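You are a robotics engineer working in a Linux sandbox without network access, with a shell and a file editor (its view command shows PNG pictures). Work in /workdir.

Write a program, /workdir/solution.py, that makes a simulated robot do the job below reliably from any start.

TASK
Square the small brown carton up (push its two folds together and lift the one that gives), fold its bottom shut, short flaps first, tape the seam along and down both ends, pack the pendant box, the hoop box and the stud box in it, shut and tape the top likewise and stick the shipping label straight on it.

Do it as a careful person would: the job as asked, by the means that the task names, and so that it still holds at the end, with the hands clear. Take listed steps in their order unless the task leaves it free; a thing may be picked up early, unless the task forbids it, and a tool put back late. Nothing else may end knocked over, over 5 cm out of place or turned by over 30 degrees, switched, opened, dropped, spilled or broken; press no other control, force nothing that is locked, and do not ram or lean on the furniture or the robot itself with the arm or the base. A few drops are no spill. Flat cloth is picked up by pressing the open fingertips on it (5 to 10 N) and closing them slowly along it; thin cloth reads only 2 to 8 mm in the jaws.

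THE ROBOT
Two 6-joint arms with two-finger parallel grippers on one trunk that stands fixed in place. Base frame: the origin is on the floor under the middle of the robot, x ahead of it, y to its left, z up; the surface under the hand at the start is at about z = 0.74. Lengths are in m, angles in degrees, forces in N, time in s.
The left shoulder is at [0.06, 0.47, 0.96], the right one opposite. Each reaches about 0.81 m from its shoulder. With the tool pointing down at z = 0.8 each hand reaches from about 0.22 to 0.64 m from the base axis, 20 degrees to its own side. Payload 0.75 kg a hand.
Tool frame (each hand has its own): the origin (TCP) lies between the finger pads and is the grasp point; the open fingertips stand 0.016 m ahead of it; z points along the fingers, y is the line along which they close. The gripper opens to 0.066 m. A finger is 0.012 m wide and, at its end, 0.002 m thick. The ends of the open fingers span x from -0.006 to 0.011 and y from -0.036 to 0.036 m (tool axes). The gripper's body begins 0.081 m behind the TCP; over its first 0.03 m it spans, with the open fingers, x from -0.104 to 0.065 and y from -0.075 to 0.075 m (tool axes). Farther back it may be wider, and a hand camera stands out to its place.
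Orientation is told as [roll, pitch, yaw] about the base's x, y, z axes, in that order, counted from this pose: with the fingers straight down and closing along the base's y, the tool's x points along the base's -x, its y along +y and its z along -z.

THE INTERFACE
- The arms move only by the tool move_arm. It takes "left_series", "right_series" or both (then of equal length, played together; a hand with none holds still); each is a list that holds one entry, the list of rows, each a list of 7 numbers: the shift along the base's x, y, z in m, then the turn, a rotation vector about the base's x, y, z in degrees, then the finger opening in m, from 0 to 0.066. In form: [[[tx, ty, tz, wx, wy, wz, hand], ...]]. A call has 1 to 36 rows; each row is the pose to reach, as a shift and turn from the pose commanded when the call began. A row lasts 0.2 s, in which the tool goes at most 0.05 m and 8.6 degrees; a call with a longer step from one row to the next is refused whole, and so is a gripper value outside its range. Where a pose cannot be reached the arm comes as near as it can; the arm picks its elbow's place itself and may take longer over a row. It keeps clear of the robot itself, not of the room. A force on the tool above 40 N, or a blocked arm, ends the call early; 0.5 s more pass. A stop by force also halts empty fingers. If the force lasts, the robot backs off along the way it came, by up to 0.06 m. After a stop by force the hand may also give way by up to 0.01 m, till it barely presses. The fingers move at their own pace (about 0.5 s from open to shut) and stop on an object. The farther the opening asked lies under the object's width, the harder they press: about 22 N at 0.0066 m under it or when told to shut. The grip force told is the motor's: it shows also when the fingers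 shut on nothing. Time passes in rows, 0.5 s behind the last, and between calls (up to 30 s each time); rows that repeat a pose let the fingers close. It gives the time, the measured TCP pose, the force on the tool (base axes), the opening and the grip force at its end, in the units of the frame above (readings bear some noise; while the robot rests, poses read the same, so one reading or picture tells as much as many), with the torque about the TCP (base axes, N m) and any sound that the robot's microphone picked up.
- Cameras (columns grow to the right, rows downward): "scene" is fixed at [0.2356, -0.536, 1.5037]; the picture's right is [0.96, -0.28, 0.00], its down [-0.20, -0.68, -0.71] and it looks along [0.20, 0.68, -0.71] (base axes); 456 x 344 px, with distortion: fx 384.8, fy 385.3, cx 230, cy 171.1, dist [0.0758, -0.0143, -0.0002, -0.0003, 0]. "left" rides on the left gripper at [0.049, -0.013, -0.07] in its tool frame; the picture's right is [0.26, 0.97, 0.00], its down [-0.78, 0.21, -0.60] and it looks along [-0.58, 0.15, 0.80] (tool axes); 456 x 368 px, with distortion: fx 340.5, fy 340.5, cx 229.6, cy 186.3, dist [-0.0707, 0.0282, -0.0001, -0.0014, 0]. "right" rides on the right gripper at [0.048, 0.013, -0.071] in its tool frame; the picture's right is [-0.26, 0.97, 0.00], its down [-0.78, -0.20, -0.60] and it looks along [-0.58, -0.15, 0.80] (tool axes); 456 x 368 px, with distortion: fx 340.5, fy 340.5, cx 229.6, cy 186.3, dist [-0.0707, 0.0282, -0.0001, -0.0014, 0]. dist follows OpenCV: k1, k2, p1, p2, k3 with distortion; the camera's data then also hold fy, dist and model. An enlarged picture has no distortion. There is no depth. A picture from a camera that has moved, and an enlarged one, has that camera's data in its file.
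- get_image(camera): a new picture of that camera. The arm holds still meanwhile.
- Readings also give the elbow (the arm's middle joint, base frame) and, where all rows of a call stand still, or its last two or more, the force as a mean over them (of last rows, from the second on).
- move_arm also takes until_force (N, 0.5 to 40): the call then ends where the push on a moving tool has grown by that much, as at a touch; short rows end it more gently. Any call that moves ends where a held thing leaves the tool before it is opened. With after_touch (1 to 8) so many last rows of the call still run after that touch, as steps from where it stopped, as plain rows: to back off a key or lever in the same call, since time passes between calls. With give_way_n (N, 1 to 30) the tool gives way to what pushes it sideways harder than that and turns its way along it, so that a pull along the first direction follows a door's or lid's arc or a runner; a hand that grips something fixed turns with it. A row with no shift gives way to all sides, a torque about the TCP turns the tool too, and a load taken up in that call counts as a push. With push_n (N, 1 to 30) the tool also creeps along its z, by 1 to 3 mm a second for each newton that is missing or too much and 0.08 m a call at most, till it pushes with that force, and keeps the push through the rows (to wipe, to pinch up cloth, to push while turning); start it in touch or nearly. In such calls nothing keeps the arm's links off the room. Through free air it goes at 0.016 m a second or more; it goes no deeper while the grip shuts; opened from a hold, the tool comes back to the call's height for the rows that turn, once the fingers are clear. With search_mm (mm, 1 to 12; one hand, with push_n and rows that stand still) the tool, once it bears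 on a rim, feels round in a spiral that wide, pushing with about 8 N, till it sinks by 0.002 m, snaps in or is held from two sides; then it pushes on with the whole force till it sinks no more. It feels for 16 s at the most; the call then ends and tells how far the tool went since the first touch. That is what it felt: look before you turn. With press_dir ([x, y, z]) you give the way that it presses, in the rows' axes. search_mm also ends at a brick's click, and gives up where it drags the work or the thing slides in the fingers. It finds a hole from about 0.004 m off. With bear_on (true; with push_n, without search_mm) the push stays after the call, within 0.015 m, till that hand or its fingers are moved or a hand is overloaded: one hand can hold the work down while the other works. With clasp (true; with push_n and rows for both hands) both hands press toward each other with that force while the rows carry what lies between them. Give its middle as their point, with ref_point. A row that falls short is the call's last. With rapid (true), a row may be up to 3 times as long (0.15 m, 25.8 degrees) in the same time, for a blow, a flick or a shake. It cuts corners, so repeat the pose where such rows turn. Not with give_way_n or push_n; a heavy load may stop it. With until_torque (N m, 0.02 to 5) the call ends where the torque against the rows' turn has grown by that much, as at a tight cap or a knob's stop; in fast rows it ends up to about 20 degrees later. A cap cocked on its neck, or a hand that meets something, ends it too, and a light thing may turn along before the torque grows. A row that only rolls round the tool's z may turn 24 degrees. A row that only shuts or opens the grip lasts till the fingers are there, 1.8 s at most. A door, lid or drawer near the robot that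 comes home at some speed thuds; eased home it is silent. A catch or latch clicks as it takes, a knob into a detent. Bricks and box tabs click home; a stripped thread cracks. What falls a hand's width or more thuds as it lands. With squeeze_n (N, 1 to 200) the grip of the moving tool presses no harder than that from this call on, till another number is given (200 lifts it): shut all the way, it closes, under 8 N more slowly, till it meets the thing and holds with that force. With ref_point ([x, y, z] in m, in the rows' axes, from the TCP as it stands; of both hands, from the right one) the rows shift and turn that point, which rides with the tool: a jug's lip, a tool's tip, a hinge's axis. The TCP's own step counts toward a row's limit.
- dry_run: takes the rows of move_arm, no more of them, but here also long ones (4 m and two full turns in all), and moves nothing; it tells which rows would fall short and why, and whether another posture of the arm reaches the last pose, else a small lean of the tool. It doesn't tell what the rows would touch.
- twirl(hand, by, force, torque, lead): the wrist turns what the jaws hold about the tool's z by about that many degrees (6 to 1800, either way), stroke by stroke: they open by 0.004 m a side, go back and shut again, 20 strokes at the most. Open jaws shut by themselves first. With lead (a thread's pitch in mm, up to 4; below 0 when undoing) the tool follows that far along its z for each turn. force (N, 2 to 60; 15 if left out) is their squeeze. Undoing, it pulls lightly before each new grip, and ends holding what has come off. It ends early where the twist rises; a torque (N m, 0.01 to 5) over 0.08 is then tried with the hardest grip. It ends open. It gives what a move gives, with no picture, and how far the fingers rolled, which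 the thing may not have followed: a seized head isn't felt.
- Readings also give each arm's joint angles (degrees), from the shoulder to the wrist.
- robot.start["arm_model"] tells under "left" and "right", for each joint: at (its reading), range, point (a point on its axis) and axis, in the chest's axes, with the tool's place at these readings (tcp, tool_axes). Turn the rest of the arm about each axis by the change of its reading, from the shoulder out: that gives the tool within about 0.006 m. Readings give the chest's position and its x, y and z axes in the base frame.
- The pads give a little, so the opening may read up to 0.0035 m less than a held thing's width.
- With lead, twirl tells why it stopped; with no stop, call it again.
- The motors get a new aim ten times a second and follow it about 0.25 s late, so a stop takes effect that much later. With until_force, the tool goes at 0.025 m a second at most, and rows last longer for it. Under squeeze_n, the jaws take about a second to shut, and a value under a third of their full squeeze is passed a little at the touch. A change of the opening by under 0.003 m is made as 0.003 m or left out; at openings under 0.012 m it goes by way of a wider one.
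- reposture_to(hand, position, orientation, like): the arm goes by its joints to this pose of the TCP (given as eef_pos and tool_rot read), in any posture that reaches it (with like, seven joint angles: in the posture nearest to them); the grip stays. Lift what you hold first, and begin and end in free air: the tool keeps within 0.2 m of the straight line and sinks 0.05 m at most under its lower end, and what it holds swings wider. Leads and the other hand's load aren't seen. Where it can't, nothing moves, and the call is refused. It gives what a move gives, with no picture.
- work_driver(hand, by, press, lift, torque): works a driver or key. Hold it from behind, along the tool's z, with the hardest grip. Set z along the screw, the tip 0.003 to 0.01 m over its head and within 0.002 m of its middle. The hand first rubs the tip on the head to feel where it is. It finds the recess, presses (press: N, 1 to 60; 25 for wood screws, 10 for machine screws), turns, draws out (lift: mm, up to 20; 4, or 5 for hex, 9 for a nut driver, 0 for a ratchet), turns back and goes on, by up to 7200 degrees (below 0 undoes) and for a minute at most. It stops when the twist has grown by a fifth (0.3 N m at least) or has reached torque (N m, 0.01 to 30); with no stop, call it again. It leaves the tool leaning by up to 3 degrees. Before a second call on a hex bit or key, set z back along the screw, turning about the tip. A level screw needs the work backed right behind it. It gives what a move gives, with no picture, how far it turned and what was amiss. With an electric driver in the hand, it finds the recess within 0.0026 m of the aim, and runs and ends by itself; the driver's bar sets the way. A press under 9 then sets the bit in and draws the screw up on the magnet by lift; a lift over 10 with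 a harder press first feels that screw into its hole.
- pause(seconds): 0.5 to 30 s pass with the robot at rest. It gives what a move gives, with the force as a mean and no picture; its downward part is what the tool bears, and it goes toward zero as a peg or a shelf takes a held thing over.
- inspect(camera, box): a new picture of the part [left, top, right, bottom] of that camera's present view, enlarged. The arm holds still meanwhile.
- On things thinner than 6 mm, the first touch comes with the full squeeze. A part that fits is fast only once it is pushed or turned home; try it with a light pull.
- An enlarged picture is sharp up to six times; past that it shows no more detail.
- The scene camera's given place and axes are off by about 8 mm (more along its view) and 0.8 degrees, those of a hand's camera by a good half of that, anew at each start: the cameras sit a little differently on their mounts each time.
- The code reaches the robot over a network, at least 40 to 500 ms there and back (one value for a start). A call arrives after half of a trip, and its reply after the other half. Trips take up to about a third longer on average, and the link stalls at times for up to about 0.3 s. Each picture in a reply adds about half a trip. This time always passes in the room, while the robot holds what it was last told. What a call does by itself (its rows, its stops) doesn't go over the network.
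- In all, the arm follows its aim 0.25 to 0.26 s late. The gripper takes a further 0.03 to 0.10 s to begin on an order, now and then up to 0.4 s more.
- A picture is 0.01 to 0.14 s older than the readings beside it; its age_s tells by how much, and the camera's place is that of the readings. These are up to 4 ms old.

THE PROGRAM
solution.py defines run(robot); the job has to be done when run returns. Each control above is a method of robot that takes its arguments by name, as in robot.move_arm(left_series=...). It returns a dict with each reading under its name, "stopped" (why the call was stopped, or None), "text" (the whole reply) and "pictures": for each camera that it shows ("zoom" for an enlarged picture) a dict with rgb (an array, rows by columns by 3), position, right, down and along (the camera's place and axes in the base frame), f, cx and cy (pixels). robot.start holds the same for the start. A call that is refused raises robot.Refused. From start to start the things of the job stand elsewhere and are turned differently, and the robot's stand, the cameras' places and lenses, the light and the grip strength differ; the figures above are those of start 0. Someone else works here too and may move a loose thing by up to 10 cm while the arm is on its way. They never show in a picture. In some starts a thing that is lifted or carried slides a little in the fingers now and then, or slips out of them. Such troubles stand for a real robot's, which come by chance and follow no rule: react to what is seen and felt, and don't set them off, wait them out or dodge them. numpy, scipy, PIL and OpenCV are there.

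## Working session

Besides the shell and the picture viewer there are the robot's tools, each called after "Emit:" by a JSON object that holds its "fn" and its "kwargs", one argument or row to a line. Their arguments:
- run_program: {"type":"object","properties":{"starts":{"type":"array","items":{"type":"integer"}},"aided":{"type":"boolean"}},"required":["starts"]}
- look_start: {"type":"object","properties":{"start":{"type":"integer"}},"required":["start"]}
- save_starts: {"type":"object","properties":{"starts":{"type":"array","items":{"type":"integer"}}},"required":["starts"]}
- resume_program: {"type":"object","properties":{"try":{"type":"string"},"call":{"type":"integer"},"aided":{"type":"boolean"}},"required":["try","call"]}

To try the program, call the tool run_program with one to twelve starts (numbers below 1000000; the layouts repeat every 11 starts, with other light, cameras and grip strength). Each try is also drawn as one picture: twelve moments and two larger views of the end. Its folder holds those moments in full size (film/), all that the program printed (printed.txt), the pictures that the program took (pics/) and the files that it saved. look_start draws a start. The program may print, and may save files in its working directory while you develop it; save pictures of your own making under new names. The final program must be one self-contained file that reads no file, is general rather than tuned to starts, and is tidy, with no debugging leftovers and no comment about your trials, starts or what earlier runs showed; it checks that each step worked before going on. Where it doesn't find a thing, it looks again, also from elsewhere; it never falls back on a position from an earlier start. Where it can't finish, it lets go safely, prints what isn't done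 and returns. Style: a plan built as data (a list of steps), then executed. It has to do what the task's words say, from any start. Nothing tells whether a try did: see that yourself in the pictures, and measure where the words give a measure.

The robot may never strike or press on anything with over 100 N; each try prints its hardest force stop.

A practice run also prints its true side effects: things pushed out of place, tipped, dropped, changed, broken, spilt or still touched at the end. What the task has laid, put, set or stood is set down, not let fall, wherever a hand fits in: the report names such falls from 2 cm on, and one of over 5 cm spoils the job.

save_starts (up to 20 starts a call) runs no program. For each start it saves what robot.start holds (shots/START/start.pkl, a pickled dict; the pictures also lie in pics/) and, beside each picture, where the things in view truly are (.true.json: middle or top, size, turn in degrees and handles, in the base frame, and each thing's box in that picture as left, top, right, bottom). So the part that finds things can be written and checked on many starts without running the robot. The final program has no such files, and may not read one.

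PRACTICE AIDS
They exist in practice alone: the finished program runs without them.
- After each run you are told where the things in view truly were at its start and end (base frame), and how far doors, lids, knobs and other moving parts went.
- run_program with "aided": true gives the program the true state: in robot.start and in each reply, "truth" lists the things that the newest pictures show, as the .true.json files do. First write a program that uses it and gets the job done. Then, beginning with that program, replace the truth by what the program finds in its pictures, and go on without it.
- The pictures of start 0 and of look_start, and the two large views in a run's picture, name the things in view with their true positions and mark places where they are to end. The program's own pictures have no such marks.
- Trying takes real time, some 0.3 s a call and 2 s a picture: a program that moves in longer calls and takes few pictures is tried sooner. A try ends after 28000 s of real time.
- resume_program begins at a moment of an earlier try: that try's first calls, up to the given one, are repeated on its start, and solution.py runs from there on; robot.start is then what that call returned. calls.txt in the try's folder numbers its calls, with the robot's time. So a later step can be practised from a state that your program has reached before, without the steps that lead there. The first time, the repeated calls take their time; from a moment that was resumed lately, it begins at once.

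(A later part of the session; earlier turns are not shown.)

```bash
cd /workdir; cat src/d_things.py dev/aid.py dev/x0.py solution.py
```

```text
# ---------------------------------------------------------------- the things of the job

HALF_LONG, HALF_WIDE, CARD = 0.1, 0.075, 0.004      # the carton's inside, and its card
LONG_RIM, SHORT_RIM, FLAP = 0.0457, 0.0418, 0.076   # the hinges' distance from the middle, and the flaps' length
BOX = np.array([0.09, 0.055, 0.034])
LABEL, LABEL_LEVEL = np.array([0.09, 0.06]), TABLE + 0.075


def carton_solids(corner, folds, lower):
    """The walls, the flaps above and, if they stand out, those below. x runs along the carton and z through it.
    Walls and folds go left, right, near, far."""
    long, wide = HALF_LONG * X, HALF_WIDE * toward(corner)
    walls, above, below = [], [], []
    for middle, along, rim, fold in zip((-long, long, -wide, wide), (wide, wide, long, long),
                                        (SHORT_RIM, SHORT_RIM, LONG_RIM, LONG_RIM), folds):
        out = np.cross(unit(along), UP)
        out *= np.sign(out @ middle)
        half, middle, across = norm(along), middle + CARD / 2 * out, (-CARD / 2, CARD / 2)
        walls += placed([slab((-half, half), across, (-rim, rim))], middle, np.c_[unit(along), out, UP])
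        flap = [slab((0.002 - half, half - 0.002), across, (0, FLAP))]
        above += placed(flap, middle + rim * UP, np.c_[unit(along), arc(fold, out, 1), arc(90 + fold, out, 1)])
        below += placed(flap, middle - rim * UP, np.c_[unit(along), out, -UP]) if lower else []
    return walls + above + below


def lying_carton(values):
    """x, y and yaw of the wall that lies on the table, and the angle at which the next one rises."""
    axes = np.c_[toward(values[2]), UP, toward(values[2] - 90)]
    middle = at_height(values, TABLE + CARD) + axes @ (HALF_WIDE * toward(values[3]))
    return placed(carton_solids(values[3], np.zeros(4), True), middle, axes)


def box_shape(values):
    return placed([slab(*np.outer(BOX, [-0.5, 0.5]))], at_height(values, TABLE + BOX[2] / 2), spin(values[2]))


def label_shape(values):
    """x, y and yaw of the label on its feeder; the yaw points from the free end inward."""
    return placed([slab(*np.outer(LABEL, [-0.5, 0.5]), (-0.0005, 0))], at_height(values, LABEL_LEVEL), spin(values[2]))


def feeder_shape(values):
    body = slab((-0.021, 0.097), (-0.06, 0.06), (TABLE - LABEL_LEVEL, -0.001))
    return label_shape(values) + placed([body], at_height(values, LABEL_LEVEL), spin(values[2]))


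# The tape gun's axes: x from the handle to the nose, z up as it lies on the table.
ROLLER, HUB, GUN_LEVEL = np.array([0.141, -0.05, 0]), np.array([0.0335, 0.01, 0]), TABLE + 0.029
GUN = [slab((-0.1535, -0.025), (-0.028, -0.006), (-0.015, 0.015)), drum(HUB[:2], 0.054, (-0.024, 0.024)),
       drum(HUB[:2], 0.038, (0.024, 0.026)), drum(ROLLER[:2], 0.0125, (-0.024, 0.026))]


def gun_shape(values):
    return placed(GUN, at_height(values, GUN_LEVEL), spin(values[2]))
"""practice aids: truth, marks, logs"""
import pickle, sys, glob
import numpy as np
np.set_printoptions(precision=3,suppress=True,linewidth=170)
for f in sorted(glob.glob('/workdir/src/[a-y]_*.py')): exec(compile(open(f).read(),f,'exec'))
OFFSETS={7:([-.22,-.25,-.41,3.76,-3.23,1.15],[-.15,.04,.28,-3.52,-.44,-3.88])}
GAUGE=[-1.46,np.array([0.008,0,0])]
def to_kin(t):
    t=dict(t); M=spin(GAUGE[0])
    for k in ('centre','top','pivot','handles'):
        if k in t: t[k]=np.array(t[k])@M.T+GAUGE[1]
    if 'axis' in t: t['axis']=M@t['axis']
    if 'yaw' in t: t['yaw']+=GAUGE[0]
    return t
_call=Bot.call
def call(s,name,**a):
    r=_call(s,name,**a); s.n=getattr(s,'n',0)+1
    if not hasattr(s,'truth'): s.truth={}
    for t in r.get('truth',[]): s.truth[t['name'].replace('small brown ','')]=to_kin(t)
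    for l in r['text'].split('\n'):
        if l and 'left_eef_pos' in r and not l.startswith(('left_','right_','time_s','chest','left joints allow','right joints allow','stopped: None','stops so far','taken')): print('   #',l[:160])
    return r
Bot.call=call
Hand.__repr__=lambda s:f"{s.side[0]} {s.pos} lag {np.round(s.lag*1000).astype(int)} F {np.round(s.force).astype(int)} w {s.width:.4f}"
KEYS=('command','way','sag','w','p','R','q','offset','load')
def mark(B,name,**memo):
    print('== mark',name,'call',B.n,'t',B.last['time_s'])
    pickle.dump({'n':B.n,'truth':B.truth,'memo':memo,**{h.side:{k:getattr(h,k) for k in KEYS} for h in B.hands}},open(f'mark_{name}.pkl','wb'))
def restore(B,run,name):
    d=pickle.load(open(f'/workdir/runs/{run}/mark_{name}.pkl','rb')); B.truth=d['truth']; B.n=d['n']
    for h in B.hands: h.__dict__.update(d[h.side])
    return d['memo']
def pic(B,cam='scene',box=None):
    r=B.call('get_image',camera=cam) if box is None else B.call('inspect',camera=cam,box=[int(b) for b in box])
    return list(r['pictures'].values())[0]
def proj(c,P):
    P=np.asarray(P,float)-np.array(c['position']); z=P@np.array(c['along']); x=P@np.array(c['right'])/z; y=P@np.array(c['down'])/z
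    return np.stack([c['f']*x+c['cx'],c.get('fy',c['f'])*y+c['cy']],-1)
def zoom(B,P,half):
    if not hasattr(B,'scene'): B.scene=pic(B)
    c=B.scene; u,v=proj(c,P); d=half*c['f']/((np.array(P)-c['position'])@np.array(c['along'])); H,W=c['rgb'].shape[:2]
    return pic(B,'scene',[max(0,u-d),max(0,v-d*0.76),min(W,u+d),min(H,v+d*0.76)])
def carton_from(truth):
    E={k[7:]:v for k,v in truth.items() if k.startswith('carton ') and 'pivot' in v}
    phi=[(180-v['now'] if k=='back wall' else v['now']) for k,v in E.items() if 'wall' in k]
    phi=phi[0] if phi else 90.
    c,s=cos(phi),sin(phi); a=np.array([0.1,0,0]); b=0.075*np.array([c,0,s]); v=np.array([0,1.,0]); n=np.array([s,0,-c])
    M={'right wall':(a-b,-v),'back wall':(a+b,-v),'left wall':(b-a,-v)}
    for nm,sg in (('bottom',-1),('top',1)):
        M[f'front {nm} flap']=(-b+sg*0.0457*v-[0,0,0.0015],sg*a/0.1); M[f'back {nm} flap']=(b+sg*0.0457*v+[0,0,0.002],-sg*a/0.1)
        M[f'left {nm} flap']=(-a+sg*0.0418*v-0.002*n,-sg*b/0.075); M[f'right {nm} flap']=(a+sg*0.0418*v+0.002*n,sg*b/0.075)
    P=np.array([M[k][0] for k in E]); Q=np.array([E[k]['pivot'] for k in E])
    R=Rotation.align_vectors(np.vstack([Q-Q.mean(0),[0.03*np.array(E[k]['axis']) for k in E]]),np.vstack([P-P.mean(0),[0.03*M[k][1] for k in E]]))[0].as_matrix()
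    return Q.mean(0)-R@P.mean(0),R,phi,{k[0]+k.split()[1][0].replace('b','B'):v['now'] for k,v in sorted(E.items()) if 'flap' in k}
def true_carton(B,quiet=False,look=True):
    if look: B.truth={k:v for k,v in getattr(B,'truth',{}).items() if 'carton' not in k}; pic(B)
    o,R,phi,fl=carton_from(B.truth)
    if not quiet: print(f"  t{B.last['time_s']:.0f} c",o.round(3),f'yaw {heading(R[:,0]):.0f} uz {R[2,0]:.2f} vz {R[2,1]:.2f} nz {R[2,2]:.2f} phi {phi:.0f}',' '.join(f'{k}:{v:.0f}' for k,v in fl.items() if abs(v)>2.5))
    return o,R,phi
LOG=[]
_play=Bot.play
def play_(s,tracks,*a,**o):
    ok=_play(s,tracks,*a,**o)
    if ok:
        for h in tracks: LOG.append((h.side,h.command,h.q_read,h.force,h.reading('ft_torque'),h.way))
        pickle.dump(LOG,open('log.pkl','wb'))
    return ok
Bot.play=play_
class Rim:
    def __init__(s,B,z): s.B=B; s.z=z; s.look()
    def look(s):
        c,M,phi=true_carton(s.B); u=unit(M[:,0]*[1,1,0]); s.u=u*-np.sign(u[1]); s.n=np.cross(UP,s.u); s.c=at_height(c,s.z)
        s.B.blocks['carton']=Block(s.c,(0.208,0.158),s.z+0.08,heading(s.u))
def flank(hinge,inward,course,x,z,lean,w):
    A=tilt(course,lean,180); return by_tip(hinge+x*inward+z*UP+0.006*A[:,0],A,w)
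PATH=[(-.02,.11,88),(.015,.10,88),(.015,.082,88),(.055,.069,88),(.072,.055,88),(.078,.038,82),(.07,.018,74),(.055,.002,66)]

def settle(B,goals,most=0.02,n=3):
    for _ in range(n):
        err={h:h.pos-g for h,g in goals.items()}
        if max(norm(e) for e in err.values())<0.0015: break
        B.play({h:[(goals[h]+np.clip(h.p-e-goals[h],-most,most),)] for h,e in err.items()})
def edge(hinge,inward,course,a,lean,w,up=0,back=0,s=0.018):
    A=tilt(course,lean,180); at=hinge+arc(90-a,inward,0.076)+up*UP-back*inward
    return by_tip(at+(0.006+0.123*s)*A[:,0]+s*A[:,2],A,w)
def track(B,tracks,most=0.015,gain=0.8,say=None,**o):
    fix={h:np.zeros(3) for h in tracks}
    for k in range(max(map(len,tracks.values()))):
        B.play({h:[(t[k][0]+fix[h],*t[k][1:])] for h,t in tracks.items()},**o)
        for h,t in tracks.items(): fix[h]=np.clip(fix[h]-gain*(h.pos-t[k][0]),-most,most)
        if say: print(k,*[f'{h.side[0]} err {np.round(1000*(h.pos-t[k][0]))} F {np.round(h.force)}' for h,t in tracks.items()]); true_carton(B)
ROLLER=np.array([0.141,-0.05,0])
def graspG(tau): z=np.array([sin(tau),0,-cos(tau)]); return frame(z,np.cross(Y,z))
def gun_axes(s,th):
    x=-UP*cos(th)-s*sin(th); y=-s*cos(th)+UP*sin(th); return np.column_stack([x,y,np.cross(x,y)])
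def true_gun(B,guess):
    t=B.truth['red tape gun']; c=np.array(t['centre']); h=np.array(t['handles'][0])
    def res(x):
        R=turn(x)@guess
        return np.r_[(c+R@[-0.0934,-0.017,0]-h)/0.0005,(np.degrees(np.arccos(R[2,2]))-t['tilt'])/0.4,wrap(heading(R[:,0])-t['yaw'])*np.hypot(R[0,0],R[1,0])/0.5,x/4]
    return c,turn(least_squares(res,np.zeros(3),loss='soft_l1').x)@guess
def in_hand(B,h,Gt,cam='left'):
    B.truth.pop('red tape gun',0); pic(B,cam)
    c,G=true_gun(B,h.rot@Gt.T); t,Gt=G.T@(h.pos-c),G.T@h.rot
    print('  gun: tcp',t,'tau %.0f'%atan(Gt[0,2],-Gt[2,2]),'y',Gt[:,1],'roller',c+G@ROLLER,'w',h.width); return t,Gt
def outline_gun(t,Gt):
    P=np.array([(x,y,z) for x,y in ((0.153,-0.0625),(0.153,-0.037),(0.07,0.05),(0.0335,0.064),(0.0335,-0.044),(-0.15,-0.017)) for z in (-0.028,0.028)])
    return (P-t)@Gt
def gun_on_table(B,cam='scene'):
    B.truth.pop('red tape gun',0); pic(B,cam); g=B.truth['red tape gun']; print('gun',g['centre'],g['yaw'],g['tilt']); return np.array(g['centre']),spin(g['yaw'])
if 'FAKE' in globals():
    def in_hand(B,h,Gt,cam='left'): return np.array([-0.05,-0.016,0]),Gt
    def gun_on_table(B,cam='scene'): return np.array([0.424,0.49,0.769]),spin(8.5)
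P3=lambda *a: np.array(a,float)
def clasp_poses(B,c,A,gap,t,off=np.zeros(3)):
    """A: carton axes (u,v,n); the tools lean by t toward +v"""
    out={}
    for h in B.hands:
        Q=A@frame(P3(h.sign*cos(t),sin(t),0),-Y); out[h]=by_tip(c+A@(off-h.sign*gap*X),Q,OPEN)
    return out
import sys; sys.path.insert(0,'/workdir/dev')
exec(open('/workdir/dev/aid.py').read())
exec(open('/workdir/dev/x.py').read())
```

```bash
cd /workdir; cat dev/st.py
```

```text
from util import *
def tcp(tip,R): return np.array(tip,float)-0.016*R[:,2]
def true_carton(B,cams=('scene',),quiet=False):
    B.truth={k:v for k,v in B.truth.items() if 'carton' not in k}
    for c in cams: B.pic(c)
    E={k[7:]:v for k,v in B.truth.items() if k.startswith('carton ') and 'pivot' in v}
    phi=[(180-v['now'] if k=='back wall' else v['now']) for k,v in E.items() if 'wall' in k]
    phi=phi[0] if phi else 90.
    c,s=np.cos(np.radians(phi)),np.sin(np.radians(phi)); a=np.array([0.1,0,0]); b=0.075*np.array([c,0,s]); v=np.array([0,1.,0]); n=np.array([s,0,-c])
    M={'right wall':(a-b,-v),'back wall':(a+b,-v),'left wall':(b-a,-v)}
    for nm,sg in (('bottom',-1),('top',1)):
        M[f'front {nm} flap']=(-b+sg*0.0457*v-[0,0,0.0015],sg*a/0.1); M[f'back {nm} flap']=(b+sg*0.0457*v+[0,0,0.002],-sg*a/0.1)
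        M[f'left {nm} flap']=(-a+sg*0.0418*v-0.002*n,-sg*b/0.075); M[f'right {nm} flap']=(a+sg*0.0418*v+0.002*n,sg*b/0.075)
    P=np.array([M[k][0] for k in E]); Q=np.array([E[k]['pivot'] for k in E])
    R=Rot.align_vectors(np.vstack([Q-Q.mean(0),[0.03*np.array(E[k]['axis']) for k in E]]),np.vstack([P-P.mean(0),[0.03*M[k][1] for k in E]]))[0].as_matrix()
    o=Q.mean(0)-R@P.mean(0)
    if not quiet: print(f"  t{B.last['time_s']} carton",o.round(3),'u',R[:,0].round(2),'v',R[:,1].round(2),'phi',round(phi,1),' '.join(k[0]+k.split()[1][0].replace('b','B')+f":{v['now']:.0f}" for k,v in sorted(E.items()) if 'flap' in k and abs(v['now'])>2))
    return o,R,phi

def Rz(a): return rv([0,0,a])
def yaw_of(u): return np.degrees(np.arctan2(u[1],u[0]))
def wrap(a): return (a+180)%360-180
def arc(phi,u,r=0.15): return r*(np.cos(np.radians(phi))*u+np.sin(np.radians(phi))*UP)
def park(B): B.play({B.L:[([0.33,0.42,1.05],R0)],B.R:[([0.33,-0.42,1.05],R0)]},free=True)
def move_box(B,h,name,dest,yaw):
  for k in range(3):
    t=B.truth[name]; y=(t['yaw']-(45 if h.side=='right' else -45)+90)%180-90+(45 if h.side=='right' else -45)
    R=Rz(y)@R0; p=np.array(t['centre'])+0.007*UP
    B.fly(h,(p+0.12*UP,R,0.066),(p+0.05*UP,)); B.go(h,p,v=0.02); B.go(h,w=0)
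    R1=Rz(yaw)@R0; d=np.array([*dest,p[2]])
    B.fly(h,(p+0.045*UP,),(d+0.045*UP,R1))
    if h.width<0.04: B.fly(h,(h.p+0.1*UP,None,0.066)); B.fly(h,([0.33,-0.42,1.05],R0)); B.pic(); continue
    B.go(h,d-0.002*UP,v=0.012); B.go(h,w=0.066); B.fly(h,(d+0.12*UP,)); return
def touch(B,h,d,dist,step=0.003):
    """steps along d until something stands in the way"""
    log=[]; F=-h.force@d
    for k in range(int(dist/step)):
        a=h.pos; B.go(h,h.p+step*d); m=(h.pos-a)@d; log.append(f'{m*1000:.1f}/{-h.force@d:.0f}')
        lost=m<0.0006 and -h.force@d>F+3; F=-h.force@d
        if lost: break
    print('  touch',h.side[0],h.pos,' '.join(log)); return lost
def touch_down(B,h,tip,R,w,z=T):
    p=tcp([tip[0],tip[1],z+0.014],R)
    B.fly(h,(p+0.07*UP,R,w),(p+0.02*UP,)); B.go(h,p,v=0.01); return touch(B,h,-UP,0.045)
def slide_blank(B,goal,gyaw):
    L=B.L
    for k in range(3):
        o,Rc,phi=true_carton(B); u=Rc[:,0]; c=o-0.075*u; yaw=yaw_of(u)
        d=np.r_[np.array(goal)-c[:2],0]; a=wrap(gyaw-yaw)
        if np.linalg.norm(d)<0.02 and abs(a)<6: break
        touch_down(B,L,c+0.02*u,Rz(yaw)@R0,0.066,T+0.01)
        p=L.p; B.play({L:[(p,)]*3+[(p+d+(Rz(a)@u-u)*0.02+0.004*unit(d),Rz(a)@L.R)]},v=0.012,wv=3,push_n=7); print(L)
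        B.go(L,L.p+0.05*UP); B.jump(L,L.pos+[0,0.15,0.15],R0)
def begin(B):
    for h in (B.L,B.R): B.jump(h,h.pos+0.02*UP,R0)
def open_blank(B):
    L,R=B.L,B.R
    o,Rc,phi=true_carton(B); yaw=yaw_of(Rc[:,0]); u=Rz(yaw)[:,0]; c=o-0.075*u
    touch_down(B,L,c-0.12*u,tilt(yaw,19,180),0); print(L)
    touch_down(B,R,c+0.27*u,tilt(yaw+180,15),0); z=R.pos[2]; B.go(R,np.r_[R.p[:2],z+0.005])
    for k in range(14):
        p=R.p-0.005*u; p[2]+=(z+0.005-R.pos[2])*(1 if k==0 else 0.7)
        B.go(R,p)
        if R.dp@u>0.005: break
    print(k,R,L.force)
    tip=R.pos+0.016*R.R[:,2]-0.015*u; h=tip-arc(2,u)
    def at(a): Q=tilt(yaw+180,15+a*0.25); return tcp(h+arc(a,u)+0.009*u*np.clip((a-35)/30,0,1)-0.003*UP*np.clip((a-35)/30,0,1),Q),Q
    B.play({R:[at(a) for a in (10,20,30)]},v=0.01); print(R,L); true_carton(B)
    B.play({R:[at(a) for a in (40,50,60,70,77)]},v=0.01); print(R,L); true_carton(B)
    B.play({R:[at(a) for a in range(70,29,-10)]},v=0.02); B.fly(R,(R.p+0.07*u+0.02*UP,)); 
def hinge_of(B,quiet=False):
    o,Rc,phi=true_carton(B,quiet=quiet); yaw=yaw_of(Rc[:,0]); u=Rz(yaw)[:,0]
    h=o+0.1*u-0.5*arc(phi,u); h[2]=T+0.002
    return h,u,yaw,phi
def feel(B,h,d,n=14,z=None,lag=0.005):
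    """steps sideways until the hand lags"""
    for k in range(n):
        p=h.p+0.005*d
        if z is not None: p[2]+=(z-h.pos[2])*0.7
        B.go(h,p)
        if k and -h.dp@d>lag: return k
def overbend(B,top):
    L,R=B.L,B.R
    h,u,yaw,phi=hinge_of(B); assert phi>15
    def pose(F,t):
        Q=tilt(yaw+180,t,90); y=Q[:,1]*-np.sign(Q[:,1]@u)
        return tcp(F-0.033*y,Q),Q,0.066
    a0=18; F=h+arc(a0,u)-0.03*u+0.006*UP
    B.fly(R,pose(F+0.03*u+0.07*UP,20),pose(F+0.04*UP,20)); B.play({R:[pose(F,20)]},v=0.012); true_carton(B)
    p=R.p; k=feel(B,R,-u,z=R.p[2]); print(k,R); B.pic('right'); F=F+(R.p-p)-arc(a0,u); true_carton(B)
    def at(a,dz=0,t=20): return pose(F+arc(a,u)+dz*UP,t)
    B.play({R:[at(a,0.002) for a in range(a0+8,51,8)]+[at(60,0.001),at(70,0,18),at(76,-0.003,15),at(78,-0.008,12)]},v=0.01); print(R,L.force); true_carton(B)
    B.go(L,L.p-0.02*u+0.012*UP,v=0.01); B.fly(L,(L.p-0.1*u+0.04*UP,),(L.p-0.15*u+0.15*UP,))
    B.play({R:[at(a,np.interp(a,[100,120],[-0.008,0]),np.interp(a,[80,110,136],[12,10,16])) for a in (90,100,110,120,130,top)]},v=0.01); print(R); true_carton(B)
    B.play({R:[at(a,0.004,14) for a in range(top-10,89,-10)]},v=0.01)
    B.fly(R,(R.p+0.04*u+0.06*UP,),(R.p+0.2*u+0.08*UP,)); true_carton(B)
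def level(R):
    """nearest frame whose axes are level or plumb"""
    k=np.argmax(abs(R[2])); M=R.copy(); M[:,k]=UP*np.sign(R[2,k]); j=(k+1)%3
    M[:,j]=unit(M[:,j]*[1,1,0]); M[:,(k+2)%3]=np.cross(M[:,k],M[:,j]); return M
def stand_up(B,goal):
    L,R=B.L,B.R; c,M,phi=true_carton(B); u,v,n=level(M).T; t=np.radians(15)
    def both(c,A,gap):
        out={}
        for h,sg in ((L,1),(R,-1)):
            Q=A@frame(sg*np.cos(t)*u+np.sin(t)*v,x=-v); out[h]=(tcp(c+A@(0.022*n-sg*gap*u),Q),Q,0.066)
        return out
    def run(seq,**kw): B.play({h:[both(*s)[h] for s in seq] for h in (L,R)},**kw); print(L,'\n',R)
    I=np.eye(3)
    for h in (L,R):
        p,Q,w=both(c+0.08*UP,I,0.17)[h]; B.go(h,h.p+0.05*UP,w=0.066); B.jump(h,p,Q,like=[30,25,135,135,75,-80])
    run([(c,I,0.15),(c,I,0.125)],free=True); run([(c,I,0.094)],v=0.01); true_carton(B)
    g=np.r_[goal,T+0.122]; A=lambda a: Rz(wrap(-90-yaw_of(u))*a/90)@rv(-a*u)
    run([(c+0.09*UP,I,0.094)],v=0.02); true_carton(B)
    run([((c+0.09*UP)*(1-a/90)+(g+0.045*UP)*a/90,A(a),0.094) for a in range(10,91,10)],wv=5); true_carton(B)
    run([(g-0.002*UP,A(90),0.094)],v=0.008); true_carton(B)
    run([(g,A(90),0.12)],v=0.008); run([(g+0.02*UP,A(90),0.17)],free=True); true_carton(B)
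class Ends:
    def __init__(s,B,rim):
        s.B=B; s.rim=rim; s.look()
    def look(s):
        c,M,phi=true_carton(s.B); u=level(M)[:,0]; s.u=u*-np.sign(u[1]); s.c=np.r_[c[:2],s.rim]
    def inward(s,h): return s.u if h.side=='left' else -s.u
    def flap(s,h,a,off=0.004,t=38):
        i=s.inward(h); Q=tilt(yaw_of(i),t,180); r=np.interp(a,[0,90],[0.05,0.045])
        return tcp(s.c-0.1*i+arc(90-a,i,r)+arc(180-a,i,off),Q),Q,0.066
    def wall(s,h,off,depth=0.015,t=55):
        i=s.inward(h); Q=tilt(yaw_of(i),t,180)
        return tcp(s.c-(0.104+off)*i-depth*UP,Q),Q,0.066
class Flaps:
    """the four flaps that point up"""
    def __init__(s,B,rim): s.B=B; s.rim=rim; s.look()
    def look(s):
        c,M,phi=true_carton(s.B); u=level(M)[:,0]; s.u=u*-np.sign(u[1]); s.n=np.cross(UP,s.u); s.c=np.r_[c[:2],s.rim]
    def hinge(s,k):
        i,d,z={'left':(s.u,0.1,0),'right':(-s.u,0.1,0),'near':(s.n,0.077,0.004),'far':(-s.n,0.077,0.004)}[k]
        return s.c-d*i+z*UP,i
    def pinch(s,h,k,lean,top,side=0):
        B=s.B; hinge,i=s.hinge(k); ax=np.cross(UP,i); e=ax*np.sign(ax@([0.06,0.47 if h is B.L else -0.47,0]-hinge))
        Q0=frame(-UP*np.cos(np.radians(lean))-e*np.sin(np.radians(lean)),x=e)
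        def at(a,w,r=0.056): M=rv(a*ax); return hinge+side*e+M@(0.056*UP+(r-0.056)*Q0[:,2]/Q0[2,2]),M@Q0,w
        B.fly(h,(np.r_[h.p[:2],max(h.p[2],s.rim+0.13)],),at(0,0.066,0.125),at(0,0.066,0.11)); B.play({h:[at(0,0.066)]},v=0.015); B.go(h,w=0); print(k,h)
        B.play({h:[at(a,0) for a in np.linspace(0,top,5)[1:]]},wv=3); true_carton(B)
        B.play({h:[at(top*0.7,0.03)]}); B.fly(h,at(top*0.55,0.04,0.125)); s.look()
    def push(s,h,k,Q,a0,top,r=0.05,side=0,hold=0):
        B=s.B; hinge,i=s.hinge(k)
        def at(a,off=0.004): return tcp(hinge+side*s.u+arc(90-a,i,r)+arc(180-a,i,off),Q),Q,0
        p=at(a0,0.025)[0]
        B.fly(h,(np.r_[h.p[:2],max(h.p[2],s.rim+0.13)],),(np.r_[p[:2],s.rim+0.12],Q,0),at(a0,0.025))
        B.play({h:[at(a) for a in np.linspace(a0,60,5)]},v=0.012); print(k,h); true_carton(B)
        B.play({h:[at(a) for a in np.linspace(60,top,6)]},v=0.012); print(k,h); true_carton(B)
        for _ in range(hold): B.note(B.robot.pause(seconds=30))
        B.play({h:[at(a,0.008) for a in np.linspace(top,40,6)]},v=0.02); B.fly(h,(np.r_[h.p[:2],s.rim+0.12],)); s.look()
```

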